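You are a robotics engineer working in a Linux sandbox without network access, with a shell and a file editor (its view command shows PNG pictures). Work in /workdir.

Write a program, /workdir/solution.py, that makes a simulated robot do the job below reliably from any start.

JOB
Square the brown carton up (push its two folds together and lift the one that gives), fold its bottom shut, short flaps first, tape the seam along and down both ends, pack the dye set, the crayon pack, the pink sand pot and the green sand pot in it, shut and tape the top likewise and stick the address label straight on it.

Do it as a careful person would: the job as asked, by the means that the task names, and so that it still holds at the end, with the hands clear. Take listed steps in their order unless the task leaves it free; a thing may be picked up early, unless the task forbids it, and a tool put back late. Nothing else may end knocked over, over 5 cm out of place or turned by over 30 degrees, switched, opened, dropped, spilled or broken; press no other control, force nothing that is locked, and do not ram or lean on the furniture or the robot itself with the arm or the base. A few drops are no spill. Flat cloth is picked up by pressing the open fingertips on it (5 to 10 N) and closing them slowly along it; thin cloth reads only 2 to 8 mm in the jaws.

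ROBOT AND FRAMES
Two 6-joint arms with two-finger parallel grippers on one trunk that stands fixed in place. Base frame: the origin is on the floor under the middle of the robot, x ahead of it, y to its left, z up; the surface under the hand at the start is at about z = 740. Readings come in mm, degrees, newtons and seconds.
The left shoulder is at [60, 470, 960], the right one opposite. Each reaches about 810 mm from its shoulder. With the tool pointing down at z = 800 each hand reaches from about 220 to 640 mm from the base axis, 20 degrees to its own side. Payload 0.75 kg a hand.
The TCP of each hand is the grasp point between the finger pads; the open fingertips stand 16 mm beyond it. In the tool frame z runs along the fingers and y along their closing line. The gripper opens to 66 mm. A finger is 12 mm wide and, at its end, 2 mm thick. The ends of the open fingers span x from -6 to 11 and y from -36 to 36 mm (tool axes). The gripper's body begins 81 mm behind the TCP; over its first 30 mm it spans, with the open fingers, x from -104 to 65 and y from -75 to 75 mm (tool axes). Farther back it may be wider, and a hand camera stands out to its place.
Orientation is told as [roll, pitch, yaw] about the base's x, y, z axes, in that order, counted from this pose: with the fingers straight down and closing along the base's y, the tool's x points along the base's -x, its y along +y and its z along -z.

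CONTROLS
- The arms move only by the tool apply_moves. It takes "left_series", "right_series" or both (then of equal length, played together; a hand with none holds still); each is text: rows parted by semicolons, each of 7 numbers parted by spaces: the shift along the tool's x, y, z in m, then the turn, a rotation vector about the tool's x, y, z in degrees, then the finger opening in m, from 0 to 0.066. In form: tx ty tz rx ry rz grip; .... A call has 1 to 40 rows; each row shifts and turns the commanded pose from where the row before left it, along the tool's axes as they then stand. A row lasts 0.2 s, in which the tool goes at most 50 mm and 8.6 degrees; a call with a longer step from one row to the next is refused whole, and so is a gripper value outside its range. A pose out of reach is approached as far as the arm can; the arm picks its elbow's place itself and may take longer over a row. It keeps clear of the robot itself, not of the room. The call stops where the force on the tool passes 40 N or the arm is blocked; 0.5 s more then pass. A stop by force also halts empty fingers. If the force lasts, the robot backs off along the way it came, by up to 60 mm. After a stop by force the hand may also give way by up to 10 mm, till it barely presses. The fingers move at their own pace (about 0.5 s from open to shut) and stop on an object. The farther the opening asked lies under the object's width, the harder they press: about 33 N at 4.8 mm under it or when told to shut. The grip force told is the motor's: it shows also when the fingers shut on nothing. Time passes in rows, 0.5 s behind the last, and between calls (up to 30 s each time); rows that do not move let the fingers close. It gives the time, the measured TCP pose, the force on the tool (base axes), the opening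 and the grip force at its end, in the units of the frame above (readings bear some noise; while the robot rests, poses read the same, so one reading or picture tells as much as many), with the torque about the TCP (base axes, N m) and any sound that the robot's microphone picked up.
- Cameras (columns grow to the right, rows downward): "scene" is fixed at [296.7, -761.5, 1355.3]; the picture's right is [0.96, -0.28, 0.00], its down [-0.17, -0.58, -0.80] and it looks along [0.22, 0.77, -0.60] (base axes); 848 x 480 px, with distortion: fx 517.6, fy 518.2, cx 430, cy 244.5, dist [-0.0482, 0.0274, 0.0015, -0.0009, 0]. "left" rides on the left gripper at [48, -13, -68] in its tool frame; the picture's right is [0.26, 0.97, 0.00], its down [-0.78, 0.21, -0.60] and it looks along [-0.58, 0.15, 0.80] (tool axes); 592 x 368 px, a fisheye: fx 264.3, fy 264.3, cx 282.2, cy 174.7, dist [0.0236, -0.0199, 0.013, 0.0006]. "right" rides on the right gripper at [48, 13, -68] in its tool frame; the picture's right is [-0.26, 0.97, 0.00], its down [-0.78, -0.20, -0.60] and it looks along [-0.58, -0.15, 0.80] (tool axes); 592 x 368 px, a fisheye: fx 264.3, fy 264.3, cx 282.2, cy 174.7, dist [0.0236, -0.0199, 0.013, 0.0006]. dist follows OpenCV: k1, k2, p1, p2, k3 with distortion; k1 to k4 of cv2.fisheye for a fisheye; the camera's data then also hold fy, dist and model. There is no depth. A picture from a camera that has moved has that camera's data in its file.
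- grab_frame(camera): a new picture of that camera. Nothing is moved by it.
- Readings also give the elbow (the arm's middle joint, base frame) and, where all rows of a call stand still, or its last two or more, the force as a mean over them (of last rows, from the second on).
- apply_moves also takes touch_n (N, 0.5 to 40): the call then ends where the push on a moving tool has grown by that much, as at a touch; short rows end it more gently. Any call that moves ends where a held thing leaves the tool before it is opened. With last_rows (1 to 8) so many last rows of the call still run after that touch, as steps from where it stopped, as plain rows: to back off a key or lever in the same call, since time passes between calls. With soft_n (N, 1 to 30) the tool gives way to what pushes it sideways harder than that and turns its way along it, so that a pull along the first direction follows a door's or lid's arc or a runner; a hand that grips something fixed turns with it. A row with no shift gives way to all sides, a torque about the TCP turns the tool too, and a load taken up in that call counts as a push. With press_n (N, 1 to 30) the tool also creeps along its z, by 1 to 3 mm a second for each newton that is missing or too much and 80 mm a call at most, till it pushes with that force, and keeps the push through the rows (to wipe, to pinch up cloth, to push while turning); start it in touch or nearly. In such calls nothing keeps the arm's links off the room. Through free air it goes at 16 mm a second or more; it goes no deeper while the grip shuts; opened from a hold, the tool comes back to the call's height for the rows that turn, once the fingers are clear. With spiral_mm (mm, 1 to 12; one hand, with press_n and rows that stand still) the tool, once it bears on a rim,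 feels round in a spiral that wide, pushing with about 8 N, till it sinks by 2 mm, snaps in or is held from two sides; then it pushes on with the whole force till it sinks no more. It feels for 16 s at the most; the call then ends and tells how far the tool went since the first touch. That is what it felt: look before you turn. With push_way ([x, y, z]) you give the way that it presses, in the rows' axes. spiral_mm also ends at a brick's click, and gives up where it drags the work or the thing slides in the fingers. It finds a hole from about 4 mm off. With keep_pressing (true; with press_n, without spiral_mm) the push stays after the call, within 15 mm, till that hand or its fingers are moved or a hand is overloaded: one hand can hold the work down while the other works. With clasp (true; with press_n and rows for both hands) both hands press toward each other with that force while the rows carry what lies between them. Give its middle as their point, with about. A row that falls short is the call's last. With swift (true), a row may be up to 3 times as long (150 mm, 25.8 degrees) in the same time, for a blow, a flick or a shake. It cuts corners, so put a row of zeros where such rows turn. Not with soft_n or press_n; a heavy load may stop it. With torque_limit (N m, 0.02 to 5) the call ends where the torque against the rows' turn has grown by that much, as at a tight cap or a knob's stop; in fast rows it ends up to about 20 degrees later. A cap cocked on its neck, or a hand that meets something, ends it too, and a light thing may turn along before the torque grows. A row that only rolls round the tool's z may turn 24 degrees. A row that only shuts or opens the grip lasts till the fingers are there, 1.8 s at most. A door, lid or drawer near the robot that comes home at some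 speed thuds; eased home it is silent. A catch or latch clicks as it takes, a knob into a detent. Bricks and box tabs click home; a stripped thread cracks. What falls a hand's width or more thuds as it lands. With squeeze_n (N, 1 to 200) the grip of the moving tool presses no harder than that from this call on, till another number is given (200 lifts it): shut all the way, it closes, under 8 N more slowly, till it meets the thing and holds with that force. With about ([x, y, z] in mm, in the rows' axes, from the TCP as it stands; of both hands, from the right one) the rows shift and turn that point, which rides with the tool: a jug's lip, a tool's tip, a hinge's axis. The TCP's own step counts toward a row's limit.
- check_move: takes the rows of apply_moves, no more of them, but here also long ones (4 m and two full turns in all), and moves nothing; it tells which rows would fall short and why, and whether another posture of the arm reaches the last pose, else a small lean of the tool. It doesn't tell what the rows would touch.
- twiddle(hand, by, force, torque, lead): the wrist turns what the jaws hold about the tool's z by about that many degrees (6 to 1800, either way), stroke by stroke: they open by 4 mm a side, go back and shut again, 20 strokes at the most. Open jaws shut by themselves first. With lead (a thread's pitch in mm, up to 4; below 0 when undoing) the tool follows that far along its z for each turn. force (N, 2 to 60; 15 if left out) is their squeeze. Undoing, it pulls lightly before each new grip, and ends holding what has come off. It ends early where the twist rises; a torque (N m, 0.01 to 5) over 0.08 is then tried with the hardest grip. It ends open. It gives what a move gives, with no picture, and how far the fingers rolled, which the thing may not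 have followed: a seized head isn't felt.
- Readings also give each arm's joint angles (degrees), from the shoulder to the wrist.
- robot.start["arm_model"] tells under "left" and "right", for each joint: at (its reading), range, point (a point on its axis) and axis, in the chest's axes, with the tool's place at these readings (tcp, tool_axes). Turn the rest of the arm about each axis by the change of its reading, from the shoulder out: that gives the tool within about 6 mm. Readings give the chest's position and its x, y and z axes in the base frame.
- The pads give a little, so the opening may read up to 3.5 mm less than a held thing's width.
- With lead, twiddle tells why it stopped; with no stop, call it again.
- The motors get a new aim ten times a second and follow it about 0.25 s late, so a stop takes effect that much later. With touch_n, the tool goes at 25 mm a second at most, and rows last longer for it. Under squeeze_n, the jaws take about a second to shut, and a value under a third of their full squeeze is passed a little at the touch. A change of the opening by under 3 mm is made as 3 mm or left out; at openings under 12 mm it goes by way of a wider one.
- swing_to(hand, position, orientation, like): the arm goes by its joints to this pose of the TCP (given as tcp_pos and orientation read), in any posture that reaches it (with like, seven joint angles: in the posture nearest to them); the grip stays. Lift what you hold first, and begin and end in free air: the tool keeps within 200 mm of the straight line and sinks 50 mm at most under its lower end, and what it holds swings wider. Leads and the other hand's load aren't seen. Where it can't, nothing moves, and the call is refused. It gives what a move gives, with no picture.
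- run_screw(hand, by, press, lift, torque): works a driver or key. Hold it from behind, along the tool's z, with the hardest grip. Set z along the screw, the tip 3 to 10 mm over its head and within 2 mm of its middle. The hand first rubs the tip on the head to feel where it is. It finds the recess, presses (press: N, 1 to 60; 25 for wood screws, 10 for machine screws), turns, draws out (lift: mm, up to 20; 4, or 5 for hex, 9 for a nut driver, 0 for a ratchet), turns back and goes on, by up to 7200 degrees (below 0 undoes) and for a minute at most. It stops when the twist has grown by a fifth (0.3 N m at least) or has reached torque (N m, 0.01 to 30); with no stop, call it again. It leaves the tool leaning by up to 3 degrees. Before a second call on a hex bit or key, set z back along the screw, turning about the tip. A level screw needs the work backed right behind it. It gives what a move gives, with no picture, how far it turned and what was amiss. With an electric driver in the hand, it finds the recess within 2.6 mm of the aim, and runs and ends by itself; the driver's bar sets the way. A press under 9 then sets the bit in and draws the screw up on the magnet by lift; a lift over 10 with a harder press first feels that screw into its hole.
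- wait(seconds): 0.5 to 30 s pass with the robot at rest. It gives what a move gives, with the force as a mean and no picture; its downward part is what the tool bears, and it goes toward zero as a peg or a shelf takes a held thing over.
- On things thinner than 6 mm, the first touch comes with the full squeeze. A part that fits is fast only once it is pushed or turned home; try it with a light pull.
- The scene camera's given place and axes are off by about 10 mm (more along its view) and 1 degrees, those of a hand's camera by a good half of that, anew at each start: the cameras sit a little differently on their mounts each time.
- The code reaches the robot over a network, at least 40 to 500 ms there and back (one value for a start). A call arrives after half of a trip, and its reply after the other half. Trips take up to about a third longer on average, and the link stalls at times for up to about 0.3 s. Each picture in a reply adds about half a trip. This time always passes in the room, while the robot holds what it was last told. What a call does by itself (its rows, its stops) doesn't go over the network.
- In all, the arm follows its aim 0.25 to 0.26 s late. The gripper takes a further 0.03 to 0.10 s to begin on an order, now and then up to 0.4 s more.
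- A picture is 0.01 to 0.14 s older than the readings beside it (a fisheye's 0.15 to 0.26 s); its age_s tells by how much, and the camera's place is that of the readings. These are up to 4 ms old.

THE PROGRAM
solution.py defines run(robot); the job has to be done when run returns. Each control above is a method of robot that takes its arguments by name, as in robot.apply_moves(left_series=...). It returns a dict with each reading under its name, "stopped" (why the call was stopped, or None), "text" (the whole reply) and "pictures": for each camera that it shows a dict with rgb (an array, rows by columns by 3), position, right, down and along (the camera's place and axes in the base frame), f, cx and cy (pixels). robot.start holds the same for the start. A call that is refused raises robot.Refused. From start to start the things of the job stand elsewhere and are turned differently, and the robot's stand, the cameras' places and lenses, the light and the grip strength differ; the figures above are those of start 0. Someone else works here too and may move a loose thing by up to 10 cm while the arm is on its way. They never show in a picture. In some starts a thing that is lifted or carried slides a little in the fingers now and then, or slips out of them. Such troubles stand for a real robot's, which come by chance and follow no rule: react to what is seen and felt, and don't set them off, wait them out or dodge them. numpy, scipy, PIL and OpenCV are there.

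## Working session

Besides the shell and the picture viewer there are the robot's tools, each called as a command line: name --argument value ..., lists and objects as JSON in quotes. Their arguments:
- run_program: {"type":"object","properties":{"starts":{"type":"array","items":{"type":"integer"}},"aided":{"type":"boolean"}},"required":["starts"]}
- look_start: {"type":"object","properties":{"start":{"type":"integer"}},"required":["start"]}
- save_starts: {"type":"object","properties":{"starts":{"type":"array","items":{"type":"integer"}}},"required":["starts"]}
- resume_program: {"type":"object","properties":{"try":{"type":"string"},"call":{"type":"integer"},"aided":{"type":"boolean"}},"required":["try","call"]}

Start 0 reads:
time_s: 0.0
left_tcp_pos: [383.2, 164.0, 974.6]
left_orientation: [0.5, 0.6, -0.2]
left_wrist_force: [0.0, 0.3, -0.5]
left_ft_torque: [0.02, 0.0, -0.03]
left_grip_width: 65.9
left_grasp_force: 0.0
left_joint angles: [43.4, 18.6, 0.0, 81.2, 0.0, 81.0, 43.1]
left_elbow: [170.1, 366.1, 1225.1]
right_tcp_pos: [324.4, -136.3, 1045.0]
right_orientation: [-0.5, 0.7, 0.2]
right_wrist_force: [0.0, 0.4, 0.4]
right_ft_torque: [-0.01, 0.0, 0.03]
right_grip_width: 65.9
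right_grasp_force: 0.1
right_joint angles: [51.5, 13.7, 0.0, 75.0, 0.2, 92.2, 51.2]
right_elbow: [140.0, -369.1, 1236.9]
chest position: [0.1, -0.2, 959.9]
chest axes: [[1.0, 0.0, 0.0], [0.0, 1.0, 0.0], [0.0, 0.0, 1.0]]
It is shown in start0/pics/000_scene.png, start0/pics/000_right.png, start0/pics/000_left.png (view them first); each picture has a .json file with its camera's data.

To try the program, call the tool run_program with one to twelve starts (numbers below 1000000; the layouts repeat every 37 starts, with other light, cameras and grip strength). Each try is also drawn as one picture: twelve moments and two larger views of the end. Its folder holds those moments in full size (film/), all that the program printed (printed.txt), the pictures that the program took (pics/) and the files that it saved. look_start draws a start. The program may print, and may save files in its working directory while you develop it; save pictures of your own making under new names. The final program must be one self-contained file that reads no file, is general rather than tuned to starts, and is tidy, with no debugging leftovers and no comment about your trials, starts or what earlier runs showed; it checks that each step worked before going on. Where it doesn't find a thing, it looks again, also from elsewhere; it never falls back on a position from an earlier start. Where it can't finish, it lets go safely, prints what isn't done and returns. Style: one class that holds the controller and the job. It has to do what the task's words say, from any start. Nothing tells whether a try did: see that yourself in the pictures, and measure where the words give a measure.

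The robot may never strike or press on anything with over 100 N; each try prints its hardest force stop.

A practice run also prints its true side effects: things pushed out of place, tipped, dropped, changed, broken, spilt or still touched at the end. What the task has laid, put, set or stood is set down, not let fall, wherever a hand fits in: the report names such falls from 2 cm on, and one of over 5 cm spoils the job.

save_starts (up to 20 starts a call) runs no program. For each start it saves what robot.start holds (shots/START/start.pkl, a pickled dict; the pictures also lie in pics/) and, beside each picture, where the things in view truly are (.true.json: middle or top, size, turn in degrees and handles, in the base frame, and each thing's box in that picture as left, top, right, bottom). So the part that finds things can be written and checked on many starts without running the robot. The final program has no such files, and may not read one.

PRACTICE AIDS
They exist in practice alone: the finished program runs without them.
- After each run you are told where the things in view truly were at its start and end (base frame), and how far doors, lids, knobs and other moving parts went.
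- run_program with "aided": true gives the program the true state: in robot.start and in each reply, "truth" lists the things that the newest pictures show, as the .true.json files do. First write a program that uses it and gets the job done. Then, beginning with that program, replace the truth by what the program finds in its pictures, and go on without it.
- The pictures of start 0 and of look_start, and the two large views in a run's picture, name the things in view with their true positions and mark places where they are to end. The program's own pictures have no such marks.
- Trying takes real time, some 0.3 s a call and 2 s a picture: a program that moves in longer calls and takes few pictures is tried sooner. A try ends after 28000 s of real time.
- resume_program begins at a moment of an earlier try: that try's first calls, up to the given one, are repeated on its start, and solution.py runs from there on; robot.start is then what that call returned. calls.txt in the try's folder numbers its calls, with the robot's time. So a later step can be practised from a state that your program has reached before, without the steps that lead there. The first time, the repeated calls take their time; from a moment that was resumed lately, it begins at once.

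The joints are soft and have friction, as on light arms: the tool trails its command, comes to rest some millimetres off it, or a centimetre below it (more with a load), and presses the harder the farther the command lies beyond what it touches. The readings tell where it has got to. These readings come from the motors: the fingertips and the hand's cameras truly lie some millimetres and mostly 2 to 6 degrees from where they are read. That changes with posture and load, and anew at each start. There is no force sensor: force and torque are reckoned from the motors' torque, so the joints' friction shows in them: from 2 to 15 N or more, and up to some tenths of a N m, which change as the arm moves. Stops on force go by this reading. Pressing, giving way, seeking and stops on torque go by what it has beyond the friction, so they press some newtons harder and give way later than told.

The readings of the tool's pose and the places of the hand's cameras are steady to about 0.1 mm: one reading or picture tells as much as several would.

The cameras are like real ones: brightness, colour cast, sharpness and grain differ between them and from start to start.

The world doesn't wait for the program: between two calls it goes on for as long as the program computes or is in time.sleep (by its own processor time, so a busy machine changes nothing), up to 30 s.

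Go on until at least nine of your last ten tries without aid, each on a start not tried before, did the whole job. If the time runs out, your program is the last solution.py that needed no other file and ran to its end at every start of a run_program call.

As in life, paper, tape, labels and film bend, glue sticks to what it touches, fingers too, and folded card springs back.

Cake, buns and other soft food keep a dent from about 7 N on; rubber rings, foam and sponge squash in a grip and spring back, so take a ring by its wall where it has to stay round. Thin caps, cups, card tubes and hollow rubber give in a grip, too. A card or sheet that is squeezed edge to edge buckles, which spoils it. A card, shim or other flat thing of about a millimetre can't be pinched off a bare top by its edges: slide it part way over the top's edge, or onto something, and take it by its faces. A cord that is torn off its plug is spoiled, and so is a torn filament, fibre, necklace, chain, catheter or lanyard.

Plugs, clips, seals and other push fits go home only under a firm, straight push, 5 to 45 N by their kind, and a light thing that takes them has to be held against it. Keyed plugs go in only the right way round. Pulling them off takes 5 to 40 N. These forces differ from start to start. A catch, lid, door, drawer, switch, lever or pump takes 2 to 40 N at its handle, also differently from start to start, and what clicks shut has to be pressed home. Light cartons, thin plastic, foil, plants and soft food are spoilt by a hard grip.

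```bash
cd /workdir; ls -laR . | head -50; nproc; free -g; python3 -V; cat start0/pics/*.json
```

```text
.:
total 16
drwxr-xr-x  4 agent agent 4096 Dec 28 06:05 .
drwxr-xr-x 22 root  root  4096 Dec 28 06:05 ..
drwxr-xr-x  2 agent agent 4096 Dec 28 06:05 pics
drwxr-xr-x  3 agent agent 4096 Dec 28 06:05 start0

./pics:
total 8
drwxr-xr-x 2 agent agent 4096 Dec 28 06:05 .
drwxr-xr-x 4 agent agent 4096 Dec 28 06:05 ..

./start0:
total 12
drwxr-xr-x 3 agent agent 4096 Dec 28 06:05 .
drwxr-xr-x 4 agent agent 4096 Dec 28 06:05 ..
drwxr-xr-x 2 agent agent 4096 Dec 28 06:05 pics

./start0/pics:
total 1132
drwxr-xr-x 2 agent agent   4096 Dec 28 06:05 .
drwxr-xr-x 3 agent agent   4096 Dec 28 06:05 ..
-rw-r--r-- 1 agent agent    271 Jan  1  1970 000_left.json
-rw-r--r-- 1 agent agent 275394 Jan  1  1970 000_left.png
-rw-r--r-- 1 agent agent    271 Jan  1  1970 000_right.json
-rw-r--r-- 1 agent agent 337931 Jan  1  1970 000_right.png
-rw-r--r-- 1 agent agent    274 Jan  1  1970 000_scene.json
-rw-r--r-- 1 agent agent 520002 Jan  1  1970 000_scene.png
2
               total        used        free      shared  buff/cache   available
Mem:               3           0           3           0           0           3
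Swap:              0           0           0
Python 3.13.15
{"position": [336.8, 150.6, 1043.0], "right": [-0.2519, 0.9676, 0.0123], "down": [0.7826, 0.1963, 0.5908], "along": [0.5692, 0.1584, -0.8068], "f": 264.3, "cx": 282.2, "cy": 174.7, "fy": 264.3, "dist": [0.0236, -0.0199, 0.013, 0.0006], "model": "fisheye", "age_s": 0.175}{"position": [277.5, -122.9, 1112.9], "right": [0.2518, 0.9677, -0.0109], "down": [0.7836, -0.1972, 0.589], "along": [0.5678, -0.1568, -0.808], "f": 264.3, "cx": 282.2, "cy": 174.7, "fy": 264.3, "dist": [0.0236, -0.0199, 0.013, 0.0006], "model": "fisheye", "age_s": 0.24}{"position": [296.7, -761.5, 1355.3], "right": [0.9603, -0.2789, 0.0], "down": [-0.1682, -0.579, -0.7978], "along": [0.2225, 0.7661, -0.603], "f": 517.6, "cx": 430.0, "cy": 244.5, "fy": 518.2, "dist": [-0.0482, 0.0274, 0.0015, -0.0009, 0], "model": "radial", "age_s": 0.039}
```

View /workdir/start0/pics/000_scene.png

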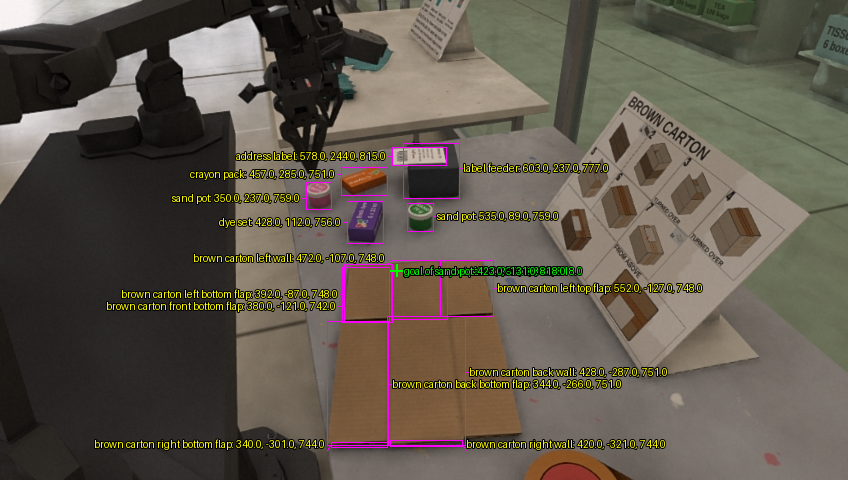

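View /workdir/start0/pics/000_left.png

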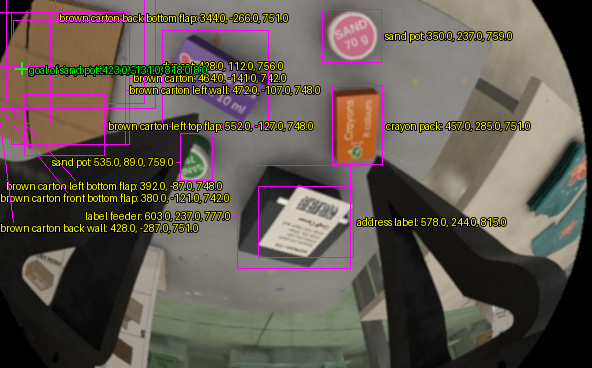

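View /workdir/start0/pics/000_right.png

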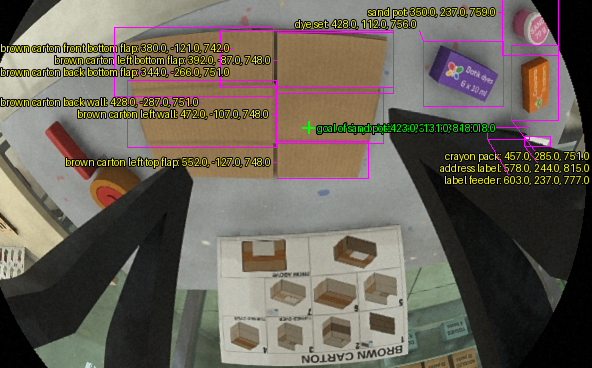

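save_starts --starts '[0,1,2,3,4,5,6,7,8,9,10,11,12,13,14,15,16,17,18,19]'

```text
shots/0: start.pkl, pics/000_scene.true.json, pics/000_right.true.json, pics/000_left.true.json
shots/1: start.pkl, pics/000_scene.true.json, pics/000_right.true.json, pics/000_left.true.json
shots/2: start.pkl, pics/000_scene.true.json, pics/000_right.true.json, pics/000_left.true.json
shots/3: start.pkl, pics/000_scene.true.json, pics/000_right.true.json, pics/000_left.true.json
shots/4: start.pkl, pics/000_scene.true.json, pics/000_right.true.json, pics/000_left.true.json
shots/5: start.pkl, pics/000_scene.true.json, pics/000_right.true.json, pics/000_left.true.json
shots/6: start.pkl, pics/000_scene.true.json, pics/000_right.true.json, pics/000_left.true.json
shots/7: start.pkl, pics/000_scene.true.json, pics/000_right.true.json, pics/000_left.true.json
shots/8: start.pkl, pics/000_scene.true.json, pics/000_right.true.json, pics/000_left.true.json
shots/9: start.pkl, pics/000_scene.true.json, pics/000_right.true.json, pics/000_left.true.json
shots/10: start.pkl, pics/000_scene.true.json, pics/000_right.true.json, pics/000_left.true.json
shots/11: start.pkl, pics/000_scene.true.json, pics/000_right.true.json, pics/000_left.true.json
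shots/12: start.pkl, pics/000_scene.true.json, pics/000_right.true.json, pics/000_left.true.json
shots/13: start.pkl, pics/000_scene.true.json, pics/000_right.true.json, pics/000_left.true.json
shots/14: start.pkl, pics/000_scene.true.json, pics/000_right.true.json, pics/000_left.true.json
shots/15: start.pkl, pics/000_scene.true.json, pics/000_right.true.json, pics/000_left.true.json
shots/16: start.pkl, pics/000_scene.true.json, pics/000_right.true.json, pics/000_left.true.json
shots/17: start.pkl, pics/000_scene.true.json, pics/000_right.true.json, pics/000_left.true.json
shots/18: start.pkl, pics/000_scene.true.json, pics/000_right.true.json, pics/000_left.true.json
shots/19: start.pkl, pics/000_scene.true.json, pics/000_right.true.json, pics/000_left.true.json
```

save_starts --starts '[20,21,22,23,24,25,26,27,28,29,30,31,32,33,34,35,36]'

```text
shots/20: start.pkl, pics/000_scene.true.json, pics/000_right.true.json, pics/000_left.true.json
shots/21: start.pkl, pics/000_scene.true.json, pics/000_right.true.json, pics/000_left.true.json
shots/22: start.pkl, pics/000_scene.true.json, pics/000_right.true.json, pics/000_left.true.json
shots/23: start.pkl, pics/000_scene.true.json, pics/000_right.true.json, pics/000_left.true.json
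shots/24: start.pkl, pics/000_scene.true.json, pics/000_right.true.json, pics/000_left.true.json
shots/25: start.pkl, pics/000_scene.true.json, pics/000_right.true.json, pics/000_left.true.json
shots/26: start.pkl, pics/000_scene.true.json, pics/000_right.true.json, pics/000_left.true.json
shots/27: start.pkl, pics/000_scene.true.json, pics/000_right.true.json, pics/000_left.true.json
shots/28: start.pkl, pics/000_scene.true.json, pics/000_right.true.json, pics/000_left.true.json
shots/29: start.pkl, pics/000_scene.true.json, pics/000_right.true.json, pics/000_left.true.json
shots/30: start.pkl, pics/000_scene.true.json, pics/000_right.true.json, pics/000_left.true.json
shots/31: start.pkl, pics/000_scene.true.json, pics/000_right.true.json, pics/000_left.true.json
shots/32: start.pkl, pics/000_scene.true.json, pics/000_right.true.json, pics/000_left.true.json
shots/33: start.pkl, pics/000_scene.true.json, pics/000_right.true.json, pics/000_left.true.json
shots/34: start.pkl, pics/000_scene.true.json, pics/000_right.true.json, pics/000_left.true.json
shots/35: start.pkl, pics/000_scene.true.json, pics/000_right.true.json, pics/000_left.true.json
shots/36: start.pkl, pics/000_scene.true.json, pics/000_right.true.json, pics/000_left.true.json
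```

```bash
cd /workdir; ls shots/0 shots/0/pics; cat shots/0/pics/000_scene.true.json; echo; cat shots/0/pics/000_right.true.json; echo; python3 -c "
import pickle
d=pickle.load(open('shots/0/start.pkl','rb'))
for k,v in d.items():
    if k!='pictures': print(k, v)
print({k:{a:(b if a!='rgb' else b.shape) for a,b in v.items()} for k,v in d['pictures'].items()})
"
```

```text
shots/0:
pics
start.pkl

shots/0/pics:
000_left.json
000_left.png
000_left.true.json
000_right.json
000_right.png
000_right.true.json
000_scene.json
000_scene.png
000_scene.true.json
{"time_s": 0.0, "things": [{"name": "brown carton", "centre": [464.0, -141.0, 742.0], "size": [220.0, 96.0, 4.0], "yaw": -104.0, "tilt": 0, "foot_top_z": [740.0, 743.0]}, {"name": "dye set", "centre": [428.0, 112.0, 756.0], "size": [100.0, 50.0, 32.0], "yaw": 67.0, "tilt": 0, "foot_top_z": [740.0, 772.0], "box": [347, 201, 383, 243]}, {"name": "brown carton inside", "top": [423.0, -131.0, 818.0], "size": [208.0, 138.0], "yaw": -104.0}, {"name": "crayon pack", "centre": [457.0, 285.0, 751.0], "size": [92.0, 52.0, 22.0], "yaw": -161.0, "tilt": 0, "foot_top_z": [740.0, 762.0], "box": [341, 167, 387, 195]}, {"name": "sand pot", "centre": [350.0, 237.0, 759.0], "size": [50.0, 50.0, 38.0], "yaw": 131.0, "tilt": 0, "foot_top_z": [740.0, 778.0], "box": [306, 182, 331, 209]}, {"name": "sand pot", "centre": [535.0, 89.0, 759.0], "size": [50.0, 50.0, 38.0], "yaw": -62.0, "tilt": 0, "foot_top_z": [740.0, 778.0], "box": [407, 203, 433, 231]}, {"name": "address label", "centre": [578.0, 244.0, 815.0], "size": [76.0, 114.0, 0.0], "yaw": -103.0, "tilt": 0, "foot_top_z": [814.0, 816.0], "box": [392, 147, 446, 165]}, {"name": "label feeder", "centre": [603.0, 237.0, 777.0], "size": [120.0, 118.0, 75.0], "yaw": -103.0, "tilt": 0, "foot_top_z":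 [740.0, 815.0], "box": [403, 143, 459, 198]}, {"name": "brown carton left bottom flap", "centre": [392.0, -87.0, 748.0], "handles": [[358.0, -104.0, 749.0]], "moves": "turns", "axis": [-0.24, -0.97, 0.03], "pivot": [429.0, -97.0, 748.0], "now": 0.0, "shut_open": [90.0, 0.0], "box": [344, 264, 392, 322]}, {"name": "brown carton front bottom flap", "centre": [380.0, -121.0, 742.0], "handles": [[360.0, -79.0, 742.0]], "moves": "turns", "axis": [0.24, 0.97, 0.0], "pivot": [417.0, -130.0, 742.0], "now": 0.0, "shut_open": [90.0, 0.0], "box": [342, 267, 389, 322]}, {"name": "brown carton back bottom flap", "centre": [344.0, -266.0, 751.0], "handles": [[307.0, -294.0, 751.0]], "moves": "turns", "axis": [-0.24, -0.97, 0.0], "pivot": [381.0, -275.0, 751.0], "now": 0.0, "shut_open": [90.0, 0.0], "box": [327, 321, 388, 445]}, {"name": "brown carton left wall", "centre": [472.0, -107.0, 748.0], "moves": "turns", "axis": [-0.97, 0.24, 0.0], "pivot": [454.0, -180.0, 749.0], "now": 2.0, "shut_open": [90.0, 0.0], "box": [391, 260, 447, 319]}, {"name": "brown carton right bottom flap", "centre": [340.0, -301.0, 744.0], "handles": [[317.0, -271.0, 744.0]], "moves": "turns", "axis": [0.24, 0.97, -0.03], "pivot": [377.0, -310.0, 744.0], "now": -0.0, "shut_open": [90.0, 0.0], "box": [331, 442, 387, 447]}, {"name": "brown carton back wall", "centre": [428.0, -287.0, 751.0], "moves": "turns", "axis": [-0.97, 0.24, 0.0], "pivot": [402.0, -394.0, 749.0], "now": 178.0, "shut_open": [90.0, 0.0], "box": [387, 316, 465, 445]}, {"name": "brown carton right wall", "centre": [420.0, -321.0, 744.0], "moves": "turns", "axis": [-0.97, 0.24, 0.0], "pivot": [438.0, -248.0, 743.0], "now": 2.0, "shut_open": [90.0, 0.0], "box": [390, 440, 462, 446]}, {"name": "brown carton left top flap", "centre": [552.0, -127.0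, 748.0], "handles": [[581.0, -134.0, 748.0]], "moves": "turns", "axis": [0.24, 0.97, -0.03], "pivot": [515.0, -118.0, 748.0], "now": 0.0, "shut_open": [90.0, 0.0], "box": [440, 260, 493, 316]}]}
{"time_s": 0.0, "things": [{"name": "brown carton", "centre": [464.0, -141.0, 742.0], "size": [220.0, 96.0, 4.0], "yaw": -104.0, "tilt": 0, "foot_top_z": [740.0, 743.0]}, {"name": "dye set", "centre": [428.0, 112.0, 756.0], "size": [100.0, 50.0, 32.0], "yaw": 67.0, "tilt": 0, "foot_top_z": [740.0, 772.0], "box": [423, 41, 503, 106]}, {"name": "brown carton inside", "top": [423.0, -131.0, 818.0], "size": [208.0, 138.0], "yaw": -104.0}, {"name": "crayon pack", "centre": [457.0, 285.0, 751.0], "size": [92.0, 52.0, 22.0], "yaw": -161.0, "tilt": 0, "foot_top_z": [740.0, 762.0], "box": [511, 45, 558, 120]}, {"name": "sand pot", "centre": [350.0, 237.0, 759.0], "size": [50.0, 50.0, 38.0], "yaw": 131.0, "tilt": 0, "foot_top_z": [740.0, 778.0], "box": [502, -5, 558, 55]}, {"name": "sand pot", "centre": [535.0, 89.0, 759.0], "size": [50.0, 50.0, 38.0], "yaw": -62.0, "tilt": 0, "foot_top_z": [740.0, 778.0]}, {"name": "address label", "centre": [578.0, 244.0, 815.0], "size": [76.0, 114.0, 0.0], "yaw": -103.0, "tilt": 0, "foot_top_z": [814.0, 816.0], "box": [524, 136, 550, 146]}, {"name": "label feeder", "centre": [603.0, 237.0, 777.0], "size": [120.0, 118.0, 75.0], "yaw": -103.0, "tilt": 0, "foot_top_z": [740.0, 815.0], "box": [487, 127, 529, 139]}, {"name": "brown carton left bottom flap", "centre": [392.0, -87.0, 748.0], "handles": [[358.0, -104.0, 749.0]], "moves": "turns", "axis": [-0.24, -0.97, 0.03], "pivot": [429.0, -97.0, 748.0], "now": 0.0, "shut_open": [90.0, 0.0], "box": [277, 32, 393, 93]}, {"name": "brown carton front bottom flap", "centre": [380.0, -121.0, 742.0], "handles": [[360.0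, -79.0, 742.0]], "moves": "turns", "axis": [0.24, 0.97, 0.0], "pivot": [417.0, -130.0, 742.0], "now": 0.0, "shut_open": [90.0, 0.0], "box": [220, 30, 393, 87]}, {"name": "brown carton back bottom flap", "centre": [344.0, -266.0, 751.0], "handles": [[307.0, -294.0, 751.0]], "moves": "turns", "axis": [-0.24, -0.97, 0.0], "pivot": [381.0, -275.0, 751.0], "now": 0.0, "shut_open": [90.0, 0.0], "box": [114, 27, 273, 96]}, {"name": "brown carton left wall", "centre": [472.0, -107.0, 748.0], "moves": "turns", "axis": [-0.97, 0.24, 0.0], "pivot": [454.0, -180.0, 749.0], "now": 2.0, "shut_open": [90.0, 0.0], "box": [275, 87, 383, 143]}, {"name": "brown carton right bottom flap", "centre": [340.0, -301.0, 744.0], "handles": [[317.0, -271.0, 744.0]], "moves": "turns", "axis": [0.24, 0.97, -0.03], "pivot": [377.0, -310.0, 744.0], "now": -0.0, "shut_open": [90.0, 0.0]}, {"name": "brown carton back wall", "centre": [428.0, -287.0, 751.0], "moves": "turns", "axis": [-0.97, 0.24, 0.0], "pivot": [402.0, -394.0, 749.0], "now": 178.0, "shut_open": [90.0, 0.0], "box": [127, 80, 276, 147]}, {"name": "brown carton right wall", "centre": [420.0, -321.0, 744.0], "moves": "turns", "axis": [-0.97, 0.24, 0.0], "pivot": [438.0, -248.0, 743.0], "now": 2.0, "shut_open": [90.0, 0.0]}, {"name": "brown carton left top flap", "centre": [552.0, -127.0, 748.0], "handles": [[581.0, -134.0, 748.0]], "moves": "turns", "axis": [0.24, 0.97, -0.03], "pivot": [515.0, -118.0, 748.0], "now": 0.0, "shut_open": [90.0, 0.0], "box": [277, 141, 368, 178]}]}
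stopped None
text time_s: 0.0
left_tcp_pos: [383.2, 164.0, 974.6]
left_orientation: [0.5, 0.6, -0.2]
left_wrist_force: [0.0, 0.3, -0.5]
left_ft_torque: [0.02, 0.0, -0.03]
left_grip_width: 65.9
left_grasp_force: 0.0
left_joint angles: [43.4, 18.6, 0.0, 81.2, 0.0, 81.0, 43.1]
left_elbow: [170.1, 366.1, 1225.1]
right_tcp_pos: [324.4, -136.3, 1045.0]
right_orientation: [-0.5, 0.7, 0.2]
right_wrist_force: [0.0, 0.4, 0.4]
right_ft_torque: [-0.01, 0.0, 0.03]
right_grip_width: 65.9
right_grasp_force: 0.1
right_joint angles: [51.5, 13.7, 0.0, 75.0, 0.2, 92.2, 51.2]
right_elbow: [140.0, -369.1, 1236.9]
chest position: [0.1, -0.2, 959.9]
chest axes: [[1.0, 0.0, 0.0], [0.0, 1.0, 0.0], [0.0, 0.0, 1.0]]
time_s 0.0
left_tcp_pos [383.2, 164.0, 974.6]
left_orientation [0.5, 0.6, -0.2]
left_wrist_force [0.0, 0.3, -0.5]
left_ft_torque [0.02, 0.0, -0.03]
left_grip_width 65.9
left_grasp_force 0.0
left_joint angles [43.4, 18.6, 0.0, 81.2, 0.0, 81.0, 43.1]
left_elbow [170.1, 366.1, 1225.1]
right_tcp_pos [324.4, -136.3, 1045.0]
right_orientation [-0.5, 0.7, 0.2]
right_wrist_force [0.0, 0.4, 0.4]
right_ft_torque [-0.01, 0.0, 0.03]
right_grip_width 65.9
right_grasp_force 0.1
right_joint angles [51.5, 13.7, 0.0, 75.0, 0.2, 92.2, 51.2]
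right_elbow [140.0, -369.1, 1236.9]
chest position [0.1, -0.2, 959.9]
chest axes [[1.0, 0.0, 0.0], [0.0, 1.0, 0.0], [0.0, 0.0, 1.0]]
arm_model {'left': {'at': [43.42, 18.58, 0.0, 81.2, 0.05, 81.0, 43.14], 'range': [[-175.0, 175.0], [-104.0, 70.0], [0.0, 0.0], [2.0, 178.0], [-175.0, 175.0], [-105.0, 126.0], [-175.0, 175.0]], 'point': [[60.0, 470.0, -48.0], [60.0, 470.0, 0.0], [60.0, 470.0, 0.0], [170.4, 365.5, 265.4], [313.6, 230.0, 231.4], [385.2, 162.3, 214.4], [384.1, 163.2, 109.7]], 'axis': [[0.0, 0.0, -1.0], [0.6873, 0.7264, 0.0], [0.0, 0.0, 0.0], [0.6873, 0.7264, 0.0], [-0.7158, 0.6773, 0.1699], [0.6872, 0.7265, -0.0008], [0.0104, -0.0087, 0.9999]], 'slides': [False, False, False, False, False, False, False], 'tcp': [383.2, 164.1, 14.7], 'tool_axes': [[-0.9999, 0.0038, 0.0097], [0.0039, 1.0, 0.0087], [-0.0096, 0.0087, -0.9999]]}, 'right': {'at': [51.47, 13.66, 0.0, 74.96, 0.24, 92.24, 51.18], 'range': [[-175.0, 175.0], [-104.0, 70.0], [0.0, 0.0], [2.0, 178.0], [-175.0, 175.0], [-105.0, 126.0], [-175.0, 175.0]], 'point': [[60.0, -470.0, -48.1], [60.0, -470.0, 0.0], [60.0, -470.0, 0.0], [140.2, -369.3, 277.4], [264.7, -212.9, 282.2], [327.0, -134.7, 284.6], [325.7, -135.7, 179.9]], 'axis': [[0.0, 0.0, 1.0], [-0.7823, 0.6229, 0.0], [0.0, 0.0, 0.0], [-0.7823, 0.6229, 0.0], [0.6228, 0.782, 0.024], [-0.7823, 0.6229, 0.0041], [-0.0126, -0.0093, -0.9999]], 'slides': [False, False, False, False, False, False, False], 'tcp': [324.6, -136.5, 84.9], 'tool_axes': [[-0.9999, -0.0043, 0.0119], [-0.0044, 0.9999, -0.0092], [-0.0118, -0.0093, -0.9999]]}}
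{'scene': {'position': array([ 296.7, -761.5, 1355.3]), 'right': array([ 0.9603, -0.2789,  0.    ]), 'down': array([-0.1682, -0.579 , -0.7978]), 'along': array([ 0.2225,  0.7661, -0.603 ]), 'f': 517.6, 'cx': 430.0, 'cy': 244.5, 'fy': 518.2, 'dist': array([-0.0482,  0.0274,  0.0015, -0.0009,  0.    ]), 'model': 'radial', 'age_s': 0.039, 'rgb': (480, 848, 3)}, 'right': {'position': array([ 277.5, -122.9, 1112.9]), 'right': array([ 0.2518,  0.9677, -0.0109]), 'down': array([ 0.7836, -0.1972,  0.589 ]), 'along': array([ 0.5678, -0.1568, -0.808 ]), 'f': 264.3, 'cx': 282.2, 'cy': 174.7, 'fy': 264.3, 'dist': array([ 0.0236, -0.0199,  0.013 ,  0.0006]), 'model': 'fisheye', 'age_s': 0.24, 'rgb': (368, 592, 3)}, 'left': {'position': array([ 336.8,  150.6, 1043. ]), 'right': array([-0.2519,  0.9676,  0.0123]), 'down': array([0.7826, 0.1963, 0.5908]), 'along': array([ 0.5692,  0.1584, -0.8068]), 'f': 264.3, 'cx': 282.2, 'cy': 174.7, 'fy': 264.3, 'dist': array([ 0.0236, -0.0199,  0.013 ,  0.0006]), 'model': 'fisheye', 'age_s': 0.175, 'rgb': (368, 592, 3)}}
```

```bash
cd /workdir; mkdir -p v; python3 -c "
from PIL import Image
import numpy as np
ims=[Image.open(f'shots/{i}/pics/000_scene.png').convert('RGB').resize((636,360)) for i in range(12)]
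W=Image.new('RGB',(636*3,360*4))
for i,m in enumerate(ims): W.paste(m,((i%3)*636,(i//3)*360))
W.save('v/a.png')
m=Image.open('shots/0/pics/000_scene.png').crop((530,80,830,380)).resize((1200,1200),Image.LANCZOS); m.save('v/b.png')
m=Image.open('shots/0/pics/000_right.png').crop((205,220,425,368)).rotate(180).resize((1320,888),Image.LANCZOS); m.save('v/c.png')
"
python3 - <<'E'
import json
for i in range(37):
    T={}
    for c in ['scene','left','right']:
        for t in json.load(open(f'/workdir/shots/{i}/pics/000_{c}.true.json'))['things']:
            T[(t['name'],tuple(t.get('centre',t.get('top'))))]=t
    print(i,[ (t['name'],t.get('centre',t.get('top')),t.get('size'),t.get('yaw')) for t in T.values() if 'wall' not in t['name'] and 'flap' not in t['name'] and 'pot' not in t['name']])
E
```

```text
0 [('brown carton', [464.0, -141.0, 742.0], [220.0, 96.0, 4.0], -104.0), ('dye set', [428.0, 112.0, 756.0], [100.0, 50.0, 32.0], 67.0), ('brown carton inside', [423.0, -131.0, 818.0], [208.0, 138.0], -104.0), ('crayon pack', [457.0, 285.0, 751.0], [92.0, 52.0, 22.0], -161.0), ('address label', [578.0, 244.0, 815.0], [76.0, 114.0, 0.0], -103.0), ('label feeder', [603.0, 237.0, 777.0], [120.0, 118.0, 75.0], -103.0)]
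1 [('brown carton', [412.0, -152.0, 742.0], [220.0, 96.0, 4.0], -95.0), ('dye set', [480.0, 259.0, 756.0], [100.0, 50.0, 32.0], 137.0), ('brown carton inside', [370.0, -149.0, 818.0], [208.0, 138.0], -95.0), ('crayon pack', [339.0, 110.0, 751.0], [92.0, 52.0, 22.0], -112.0), ('address label', [601.0, 114.0, 815.0], [76.0, 114.0, 0.0], -89.0), ('leaflet', [760.0, -188.0, 873.0], [420.0, 193.0, 265.0], -81.0)]
2 [('dye set', [570.0, -16.0, 756.0], [100.0, 50.0, 32.0], 3.0), ('brown carton inside', [415.0, -183.0, 818.0], [208.0, 138.0], -110.0), ('crayon pack', [441.0, 72.0, 751.0], [92.0, 52.0, 22.0], 169.0), ('address label', [555.0, 90.0, 815.0], [76.0, 114.0, 0.0], -90.0)]
3 [('brown carton', [444.0, -247.0, 742.0], [220.0, 96.0, 4.0], -67.0), ('dye set', [317.0, -10.0, 756.0], [100.0, 50.0, 32.0], -91.0), ('brown carton inside', [406.0, -263.0, 818.0], [208.0, 138.0], -67.0), ('crayon pack', [439.0, -27.0, 751.0], [92.0, 52.0, 22.0], 150.0), ('address label', [600.0, 49.0, 815.0], [76.0, 114.0, 0.0], -67.0)]
4 [('brown carton', [419.0, -223.0, 742.0], [220.0, 96.0, 4.0], 13.0), ('dye set', [533.0, 214.0, 756.0], [100.0, 50.0, 32.0], -175.0), ('brown carton inside', [428.0, -264.0, 818.0], [208.0, 138.0], 13.0), ('crayon pack', [338.0, 11.0, 751.0], [92.0, 52.0, 22.0], -124.0), ('address label', [544.0, 37.0, 815.0], [76.0, 114.0, 0.0], -79.0), ('label feeder', [569.0, 42.0, 777.0], [120.0, 118.0, 75.0], -79.0)]
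5 [('brown carton', [480.0, -150.0, 742.0], [220.0, 96.0, 4.0], -113.0), ('dye set', [445.0, 104.0, 756.0], [100.0, 50.0, 32.0], -112.0), ('brown carton inside', [441.0, -134.0, 818.0], [208.0, 138.0], -113.0), ('crayon pack', [461.0, 228.0, 751.0], [92.0, 52.0, 22.0], 71.0), ('address label', [634.0, 144.0, 815.0], [76.0, 114.0, 0.0], -117.0), ('label feeder', [657.0, 132.0, 777.0], [120.0, 118.0, 75.0], -117.0)]
6 [('brown carton', [478.0, -139.0, 742.0], [220.0, 96.0, 4.0], -80.0), ('dye set', [471.0, 307.0, 756.0], [100.0, 50.0, 32.0], 132.0), ('brown carton inside', [437.0, -146.0, 818.0], [208.0, 138.0], -80.0), ('crayon pack', [353.0, 101.0, 751.0], [92.0, 52.0, 22.0], 8.0), ('address label', [642.0, 158.0, 815.0], [76.0, 114.0, 0.0], -104.0)]
7 [('brown carton', [365.0, 30.0, 742.0], [220.0, 96.0, 4.0], -54.0), ('dye set', [311.0, 353.0, 756.0], [100.0, 50.0, 32.0], -177.0), ('brown carton inside', [331.0, 5.0, 818.0], [208.0, 138.0], -54.0), ('crayon pack', [444.0, 246.0, 751.0], [92.0, 52.0, 22.0], -174.0), ('address label', [563.0, 171.0, 815.0], [76.0, 114.0, 0.0], -92.0), ('label feeder', [589.0, 170.0, 777.0], [120.0, 118.0, 75.0], -92.0)]
8 [('brown carton', [410.0, -125.0, 742.0], [220.0, 96.0, 4.0], -90.0), ('dye set', [307.0, 108.0, 756.0], [100.0, 50.0, 32.0], -90.0), ('brown carton inside', [368.0, -125.0, 818.0], [208.0, 138.0], -90.0), ('crayon pack', [401.0, 52.0, 751.0], [92.0, 52.0, 22.0], 14.0), ('address label', [555.0, 140.0, 815.0], [76.0, 114.0, 0.0], -90.0), ('label feeder', [581.0, 140.0, 777.0], [120.0, 118.0, 75.0], -90.0)]
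9 [('brown carton', [437.0, -64.0, 742.0], [220.0, 96.0, 4.0], -93.0), ('dye set', [321.0, 134.0, 756.0], [100.0, 50.0, 32.0], 102.0), ('brown carton inside', [395.0, -62.0, 818.0], [208.0, 138.0], -93.0), ('crayon pack', [460.0, 193.0, 751.0], [92.0, 52.0, 22.0], 107.0), ('address label', [611.0, 151.0, 815.0], [76.0, 114.0, 0.0], -103.0)]
10 [('brown carton', [346.0, -218.0, 742.0], [220.0, 96.0, 4.0], -89.0), ('dye set', [237.0, 104.0, 756.0], [100.0, 50.0, 32.0], 91.0), ('brown carton inside', [304.0, -219.0, 818.0], [208.0, 138.0], -89.0), ('crayon pack', [348.0, 289.0, 751.0], [92.0, 52.0, 22.0], 154.0), ('address label', [535.0, 58.0, 815.0], [76.0, 114.0, 0.0], -63.0)]
11 [('brown carton', [334.0, -193.0, 742.0], [220.0, 96.0, 4.0], -57.0), ('dye set', [315.0, 146.0, 756.0], [100.0, 50.0, 32.0], 168.0), ('brown carton inside', [299.0, -216.0, 818.0], [208.0, 138.0], -57.0), ('crayon pack', [511.0, 9.0, 751.0], [92.0, 52.0, 22.0], -126.0), ('address label', [442.0, 181.0, 815.0], [76.0, 114.0, 0.0], -83.0), ('label feeder', [467.0, 184.0, 777.0], [120.0, 118.0, 75.0], -83.0)]
12 [('dye set', [240.0, 12.0, 756.0], [100.0, 50.0, 32.0], -170.0), ('brown carton inside', [343.0, -195.0, 818.0], [208.0, 138.0], -84.0), ('crayon pack', [598.0, -34.0, 751.0], [92.0, 52.0, 22.0], 175.0), ('address label', [548.0, 116.0, 815.0], [76.0, 114.0, 0.0], -108.0)]
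13 [('brown carton', [341.0, -85.0, 742.0], [220.0, 96.0, 4.0], -91.0), ('dye set', [307.0, 91.0, 756.0], [100.0, 50.0, 32.0], 5.0), ('brown carton inside', [299.0, -84.0, 818.0], [208.0, 138.0], -91.0), ('crayon pack', [332.0, 319.0, 751.0], [92.0, 52.0, 22.0], 116.0), ('address label', [439.0, 242.0, 815.0], [76.0, 114.0, 0.0], -106.0), ('label feeder', [464.0, 235.0, 777.0], [120.0, 118.0, 75.0], -106.0)]
14 [('brown carton', [471.0, -189.0, 742.0], [220.0, 96.0, 4.0], -79.0), ('dye set', [358.0, 236.0, 756.0], [100.0, 50.0, 32.0], -60.0), ('brown carton inside', [429.0, -197.0, 818.0], [208.0, 138.0], -79.0), ('crayon pack', [518.0, 30.0, 751.0], [92.0, 52.0, 22.0], 146.0), ('address label', [633.0, 94.0, 815.0], [76.0, 114.0, 0.0], -105.0)]
15 [('brown carton', [460.0, -25.0, 742.0], [220.0, 96.0, 4.0], -90.0), ('dye set', [365.0, 175.0, 756.0], [100.0, 50.0, 32.0], -86.0), ('brown carton inside', [418.0, -25.0, 818.0], [208.0, 138.0], -90.0), ('crayon pack', [475.0, 206.0, 751.0], [92.0, 52.0, 22.0], 64.0), ('address label', [605.0, 240.0, 815.0], [76.0, 114.0, 0.0], -90.0), ('label feeder', [631.0, 240.0, 777.0], [120.0, 118.0, 75.0], -90.0)]
16 [('brown carton', [390.0, -116.0, 742.0], [220.0, 96.0, 4.0], -94.0), ('dye set', [352.0, 132.0, 756.0], [100.0, 50.0, 32.0], -60.0), ('brown carton inside', [348.0, -113.0, 818.0], [208.0, 138.0], -94.0), ('crayon pack', [440.0, 62.0, 751.0], [92.0, 52.0, 22.0], 90.0), ('address label', [568.0, 104.0, 815.0], [76.0, 114.0, 0.0], -105.0), ('label feeder', [593.0, 98.0, 777.0], [120.0, 118.0, 75.0], -105.0)]
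17 [('brown carton', [371.0, -139.0, 742.0], [220.0, 96.0, 4.0], -82.0), ('dye set', [325.0, 73.0, 756.0], [100.0, 50.0, 32.0], -79.0), ('brown carton inside', [329.0, -145.0, 818.0], [208.0, 138.0], -82.0), ('crayon pack', [455.0, 64.0, 751.0], [92.0, 52.0, 22.0], -84.0), ('address label', [517.0, 253.0, 815.0], [76.0, 114.0, 0.0], -114.0), ('label feeder', [541.0, 242.0, 777.0], [120.0, 118.0, 75.0], -114.0)]
18 [('brown carton', [378.0, -259.0, 742.0], [220.0, 96.0, 4.0], -97.0), ('dye set', [447.0, 175.0, 756.0], [100.0, 50.0, 32.0], 88.0), ('brown carton inside', [336.0, -254.0, 818.0], [208.0, 138.0], -97.0), ('crayon pack', [345.0, 68.0, 751.0], [92.0, 52.0, 22.0], -93.0), ('address label', [544.0, 111.0, 815.0], [76.0, 114.0, 0.0], -77.0), ('label feeder', [569.0, 117.0, 777.0], [120.0, 118.0, 75.0], -77.0)]
19 [('dye set', [305.0, -39.0, 756.0], [100.0, 50.0, 32.0], -3.0), ('brown carton inside', [428.0, -196.0, 818.0], [208.0, 138.0], -107.0), ('crayon pack', [480.0, 2.0, 751.0], [92.0, 52.0, 22.0], 117.0), ('address label', [597.0, 113.0, 815.0], [76.0, 114.0, 0.0], -103.0)]
20 [('dye set', [302.0, 92.0, 756.0], [100.0, 50.0, 32.0], -81.0), ('brown carton inside', [441.0, -98.0, 818.0], [208.0, 138.0], -96.0), ('crayon pack', [464.0, 285.0, 751.0], [92.0, 52.0, 22.0], -110.0), ('address label', [621.0, 102.0, 815.0], [76.0, 114.0, 0.0], -56.0)]
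21 [('brown carton', [518.0, -209.0, 742.0], [220.0, 96.0, 4.0], -85.0), ('dye set', [365.0, -55.0, 756.0], [100.0, 50.0, 32.0], -81.0), ('brown carton inside', [476.0, -213.0, 818.0], [208.0, 138.0], -85.0), ('crayon pack', [513.0, 53.0, 751.0], [92.0, 52.0, 22.0], -37.0), ('address label', [634.0, 127.0, 815.0], [76.0, 114.0, 0.0], -88.0), ('folded batik t-shirt', [442.0, 855.0, 771.0], [189.0, 229.0, 21.0], -89.0), ('folded batik t-shirt', [445.0, 860.0, 750.0], [189.0, 229.0, 21.0], -91.0)]
22 [('brown carton', [402.0, -158.0, 742.0], [220.0, 96.0, 4.0], -67.0), ('dye set', [323.0, 119.0, 756.0], [100.0, 50.0, 32.0], -121.0), ('brown carton inside', [363.0, -174.0, 818.0], [208.0, 138.0], -67.0), ('crayon pack', [425.0, 114.0, 751.0], [92.0, 52.0, 22.0], -78.0), ('address label', [561.0, 207.0, 815.0], [76.0, 114.0, 0.0], -104.0)]
23 [('brown carton', [410.0, -125.0, 742.0], [220.0, 96.0, 4.0], -90.0), ('dye set', [263.0, 164.0, 756.0], [100.0, 50.0, 32.0], -83.0), ('brown carton inside', [368.0, -125.0, 818.0], [208.0, 138.0], -90.0), ('crayon pack', [460.0, 22.0, 751.0], [92.0, 52.0, 22.0], 1.0), ('address label', [555.0, 140.0, 815.0], [76.0, 114.0, 0.0], -90.0), ('label feeder', [581.0, 140.0, 777.0], [120.0, 118.0, 75.0], -90.0)]
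24 [('brown carton', [367.0, -237.0, 742.0], [220.0, 96.0, 4.0], -97.0), ('dye set', [299.0, -10.0, 756.0], [100.0, 50.0, 32.0], 91.0), ('brown carton inside', [325.0, -232.0, 818.0], [208.0, 138.0], -97.0), ('crayon pack', [414.0, -35.0, 751.0], [92.0, 52.0, 22.0], 3.0), ('address label', [522.0, 92.0, 815.0], [76.0, 114.0, 0.0], -77.0), ('leaflet', [712.0, -372.0, 873.0], [420.0, 193.0, 265.0], -95.0)]
25 [('brown carton', [417.0, -223.0, 742.0], [220.0, 96.0, 4.0], -56.0), ('dye set', [313.0, -38.0, 756.0], [100.0, 50.0, 32.0], 165.0), ('brown carton inside', [383.0, -247.0, 818.0], [208.0, 138.0], -56.0), ('crayon pack', [297.0, 256.0, 751.0], [92.0, 52.0, 22.0], 85.0), ('address label', [541.0, 58.0, 815.0], [76.0, 114.0, 0.0], -101.0), ('label feeder', [567.0, 53.0, 777.0], [120.0, 118.0, 75.0], -101.0)]
26 [('brown carton', [460.0, -268.0, 742.0], [220.0, 96.0, 4.0], -63.0), ('dye set', [360.0, -22.0, 756.0], [100.0, 50.0, 32.0], 2.0), ('brown carton inside', [423.0, -287.0, 818.0], [208.0, 138.0], -63.0), ('crayon pack', [501.0, 34.0, 751.0], [92.0, 52.0, 22.0], 17.0), ('address label', [648.0, -97.0, 815.0], [76.0, 114.0, 0.0], -81.0), ('red tape gun', [494.0, -646.0, 769.0], [307.0, 125.0, 58.0], 10.0)]
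27 [('brown carton', [436.0, -184.0, 742.0], [220.0, 96.0, 4.0], -88.0), ('dye set', [353.0, 74.0, 756.0], [100.0, 50.0, 32.0], 29.0), ('brown carton inside', [394.0, -185.0, 818.0], [208.0, 138.0], -88.0), ('crayon pack', [363.0, 199.0, 751.0], [92.0, 52.0, 22.0], -49.0), ('address label', [609.0, 137.0, 815.0], [76.0, 114.0, 0.0], -113.0)]
28 [('brown carton', [383.0, -138.0, 742.0], [220.0, 96.0, 4.0], -85.0), ('dye set', [329.0, 36.0, 756.0], [100.0, 50.0, 32.0], -13.0), ('brown carton inside', [341.0, -141.0, 818.0], [208.0, 138.0], -85.0), ('crayon pack', [456.0, 165.0, 751.0], [92.0, 52.0, 22.0], -113.0), ('address label', [596.0, 58.0, 815.0], [76.0, 114.0, 0.0], -98.0)]
29 [('brown carton', [410.0, -75.0, 742.0], [220.0, 96.0, 4.0], -90.0), ('dye set', [587.0, 20.0, 756.0], [100.0, 50.0, 32.0], 109.0), ('brown carton inside', [368.0, -75.0, 818.0], [208.0, 138.0], -90.0), ('crayon pack', [451.0, 151.0, 751.0], [92.0, 52.0, 22.0], 112.0), ('address label', [555.0, 190.0, 815.0], [76.0, 114.0, 0.0], -90.0)]
30 [('dye set', [444.0, -40.0, 756.0], [100.0, 50.0, 32.0], -82.0), ('brown carton inside', [425.0, -237.0, 818.0], [208.0, 138.0], -85.0), ('crayon pack', [434.0, 71.0, 751.0], [92.0, 52.0, 22.0], 177.0), ('address label', [616.0, 40.0, 815.0], [76.0, 114.0, 0.0], -91.0), ('folded batik t-shirt', [442.0, 805.0, 771.0], [189.0, 229.0, 21.0], -89.0), ('folded batik t-shirt', [445.0, 810.0, 750.0], [189.0, 229.0, 21.0], -91.0)]
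31 [('brown carton', [510.0, -125.0, 742.0], [220.0, 96.0, 4.0], -90.0), ('dye set', [410.0, 277.0, 756.0], [100.0, 50.0, 32.0], -3.0), ('brown carton inside', [468.0, -125.0, 818.0], [208.0, 138.0], -90.0), ('crayon pack', [407.0, 88.0, 751.0], [92.0, 52.0, 22.0], -21.0), ('address label', [655.0, 140.0, 815.0], [76.0, 114.0, 0.0], -90.0), ('folded batik t-shirt', [492.0, 905.0, 771.0], [189.0, 229.0, 21.0], -89.0)]
32 [('brown carton', [403.0, -98.0, 742.0], [220.0, 96.0, 4.0], -95.0), ('dye set', [444.0, 84.0, 756.0], [100.0, 50.0, 32.0], 164.0), ('brown carton inside', [362.0, -95.0, 818.0], [208.0, 138.0], -95.0), ('crayon pack', [489.0, 225.0, 751.0], [92.0, 52.0, 22.0], -165.0), ('address label', [619.0, 85.0, 815.0], [76.0, 114.0, 0.0], -79.0), ('label feeder', [644.0, 90.0, 777.0], [120.0, 118.0, 75.0], -79.0)]
33 [('brown carton', [499.0, -232.0, 742.0], [220.0, 96.0, 4.0], -55.0), ('dye set', [408.0, 227.0, 756.0], [100.0, 50.0, 32.0], -45.0), ('brown carton inside', [464.0, -256.0, 818.0], [208.0, 138.0], -55.0), ('crayon pack', [326.0, 100.0, 751.0], [92.0, 52.0, 22.0], 170.0), ('address label', [599.0, -11.0, 815.0], [76.0, 114.0, 0.0], -61.0), ('label feeder', [622.0, 2.0, 777.0], [120.0, 118.0, 75.0], -61.0)]
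34 [('brown carton', [383.0, -157.0, 742.0], [220.0, 96.0, 4.0], -78.0), ('dye set', [457.0, 221.0, 756.0], [100.0, 50.0, 32.0], 116.0), ('brown carton inside', [342.0, -166.0, 818.0], [208.0, 138.0], -78.0), ('crayon pack', [548.0, 27.0, 751.0], [92.0, 52.0, 22.0], -100.0), ('address label', [660.0, 109.0, 815.0], [76.0, 114.0, 0.0], -106.0)]
35 [('brown carton', [370.0, -135.0, 742.0], [220.0, 96.0, 4.0], -74.0), ('dye set', [298.0, 66.0, 756.0], [100.0, 50.0, 32.0], 145.0), ('brown carton inside', [330.0, -147.0, 818.0], [208.0, 138.0], -74.0), ('crayon pack', [411.0, 64.0, 751.0], [92.0, 52.0, 22.0], -79.0), ('address label', [531.0, 205.0, 815.0], [76.0, 114.0, 0.0], -63.0), ('label feeder', [554.0, 217.0, 777.0], [120.0, 118.0, 75.0], -63.0)]
36 [('brown carton', [410.0, -125.0, 742.0], [220.0, 96.0, 4.0], -90.0), ('dye set', [272.0, 110.0, 756.0], [100.0, 50.0, 32.0], -68.0), ('brown carton inside', [368.0, -125.0, 818.0], [208.0, 138.0], -90.0), ('crayon pack', [443.0, 75.0, 751.0], [92.0, 52.0, 22.0], -71.0), ('address label', [555.0, 140.0, 815.0], [76.0, 114.0, 0.0], -90.0), ('label feeder', [581.0, 140.0, 777.0], [120.0, 118.0, 75.0], -90.0)]
```

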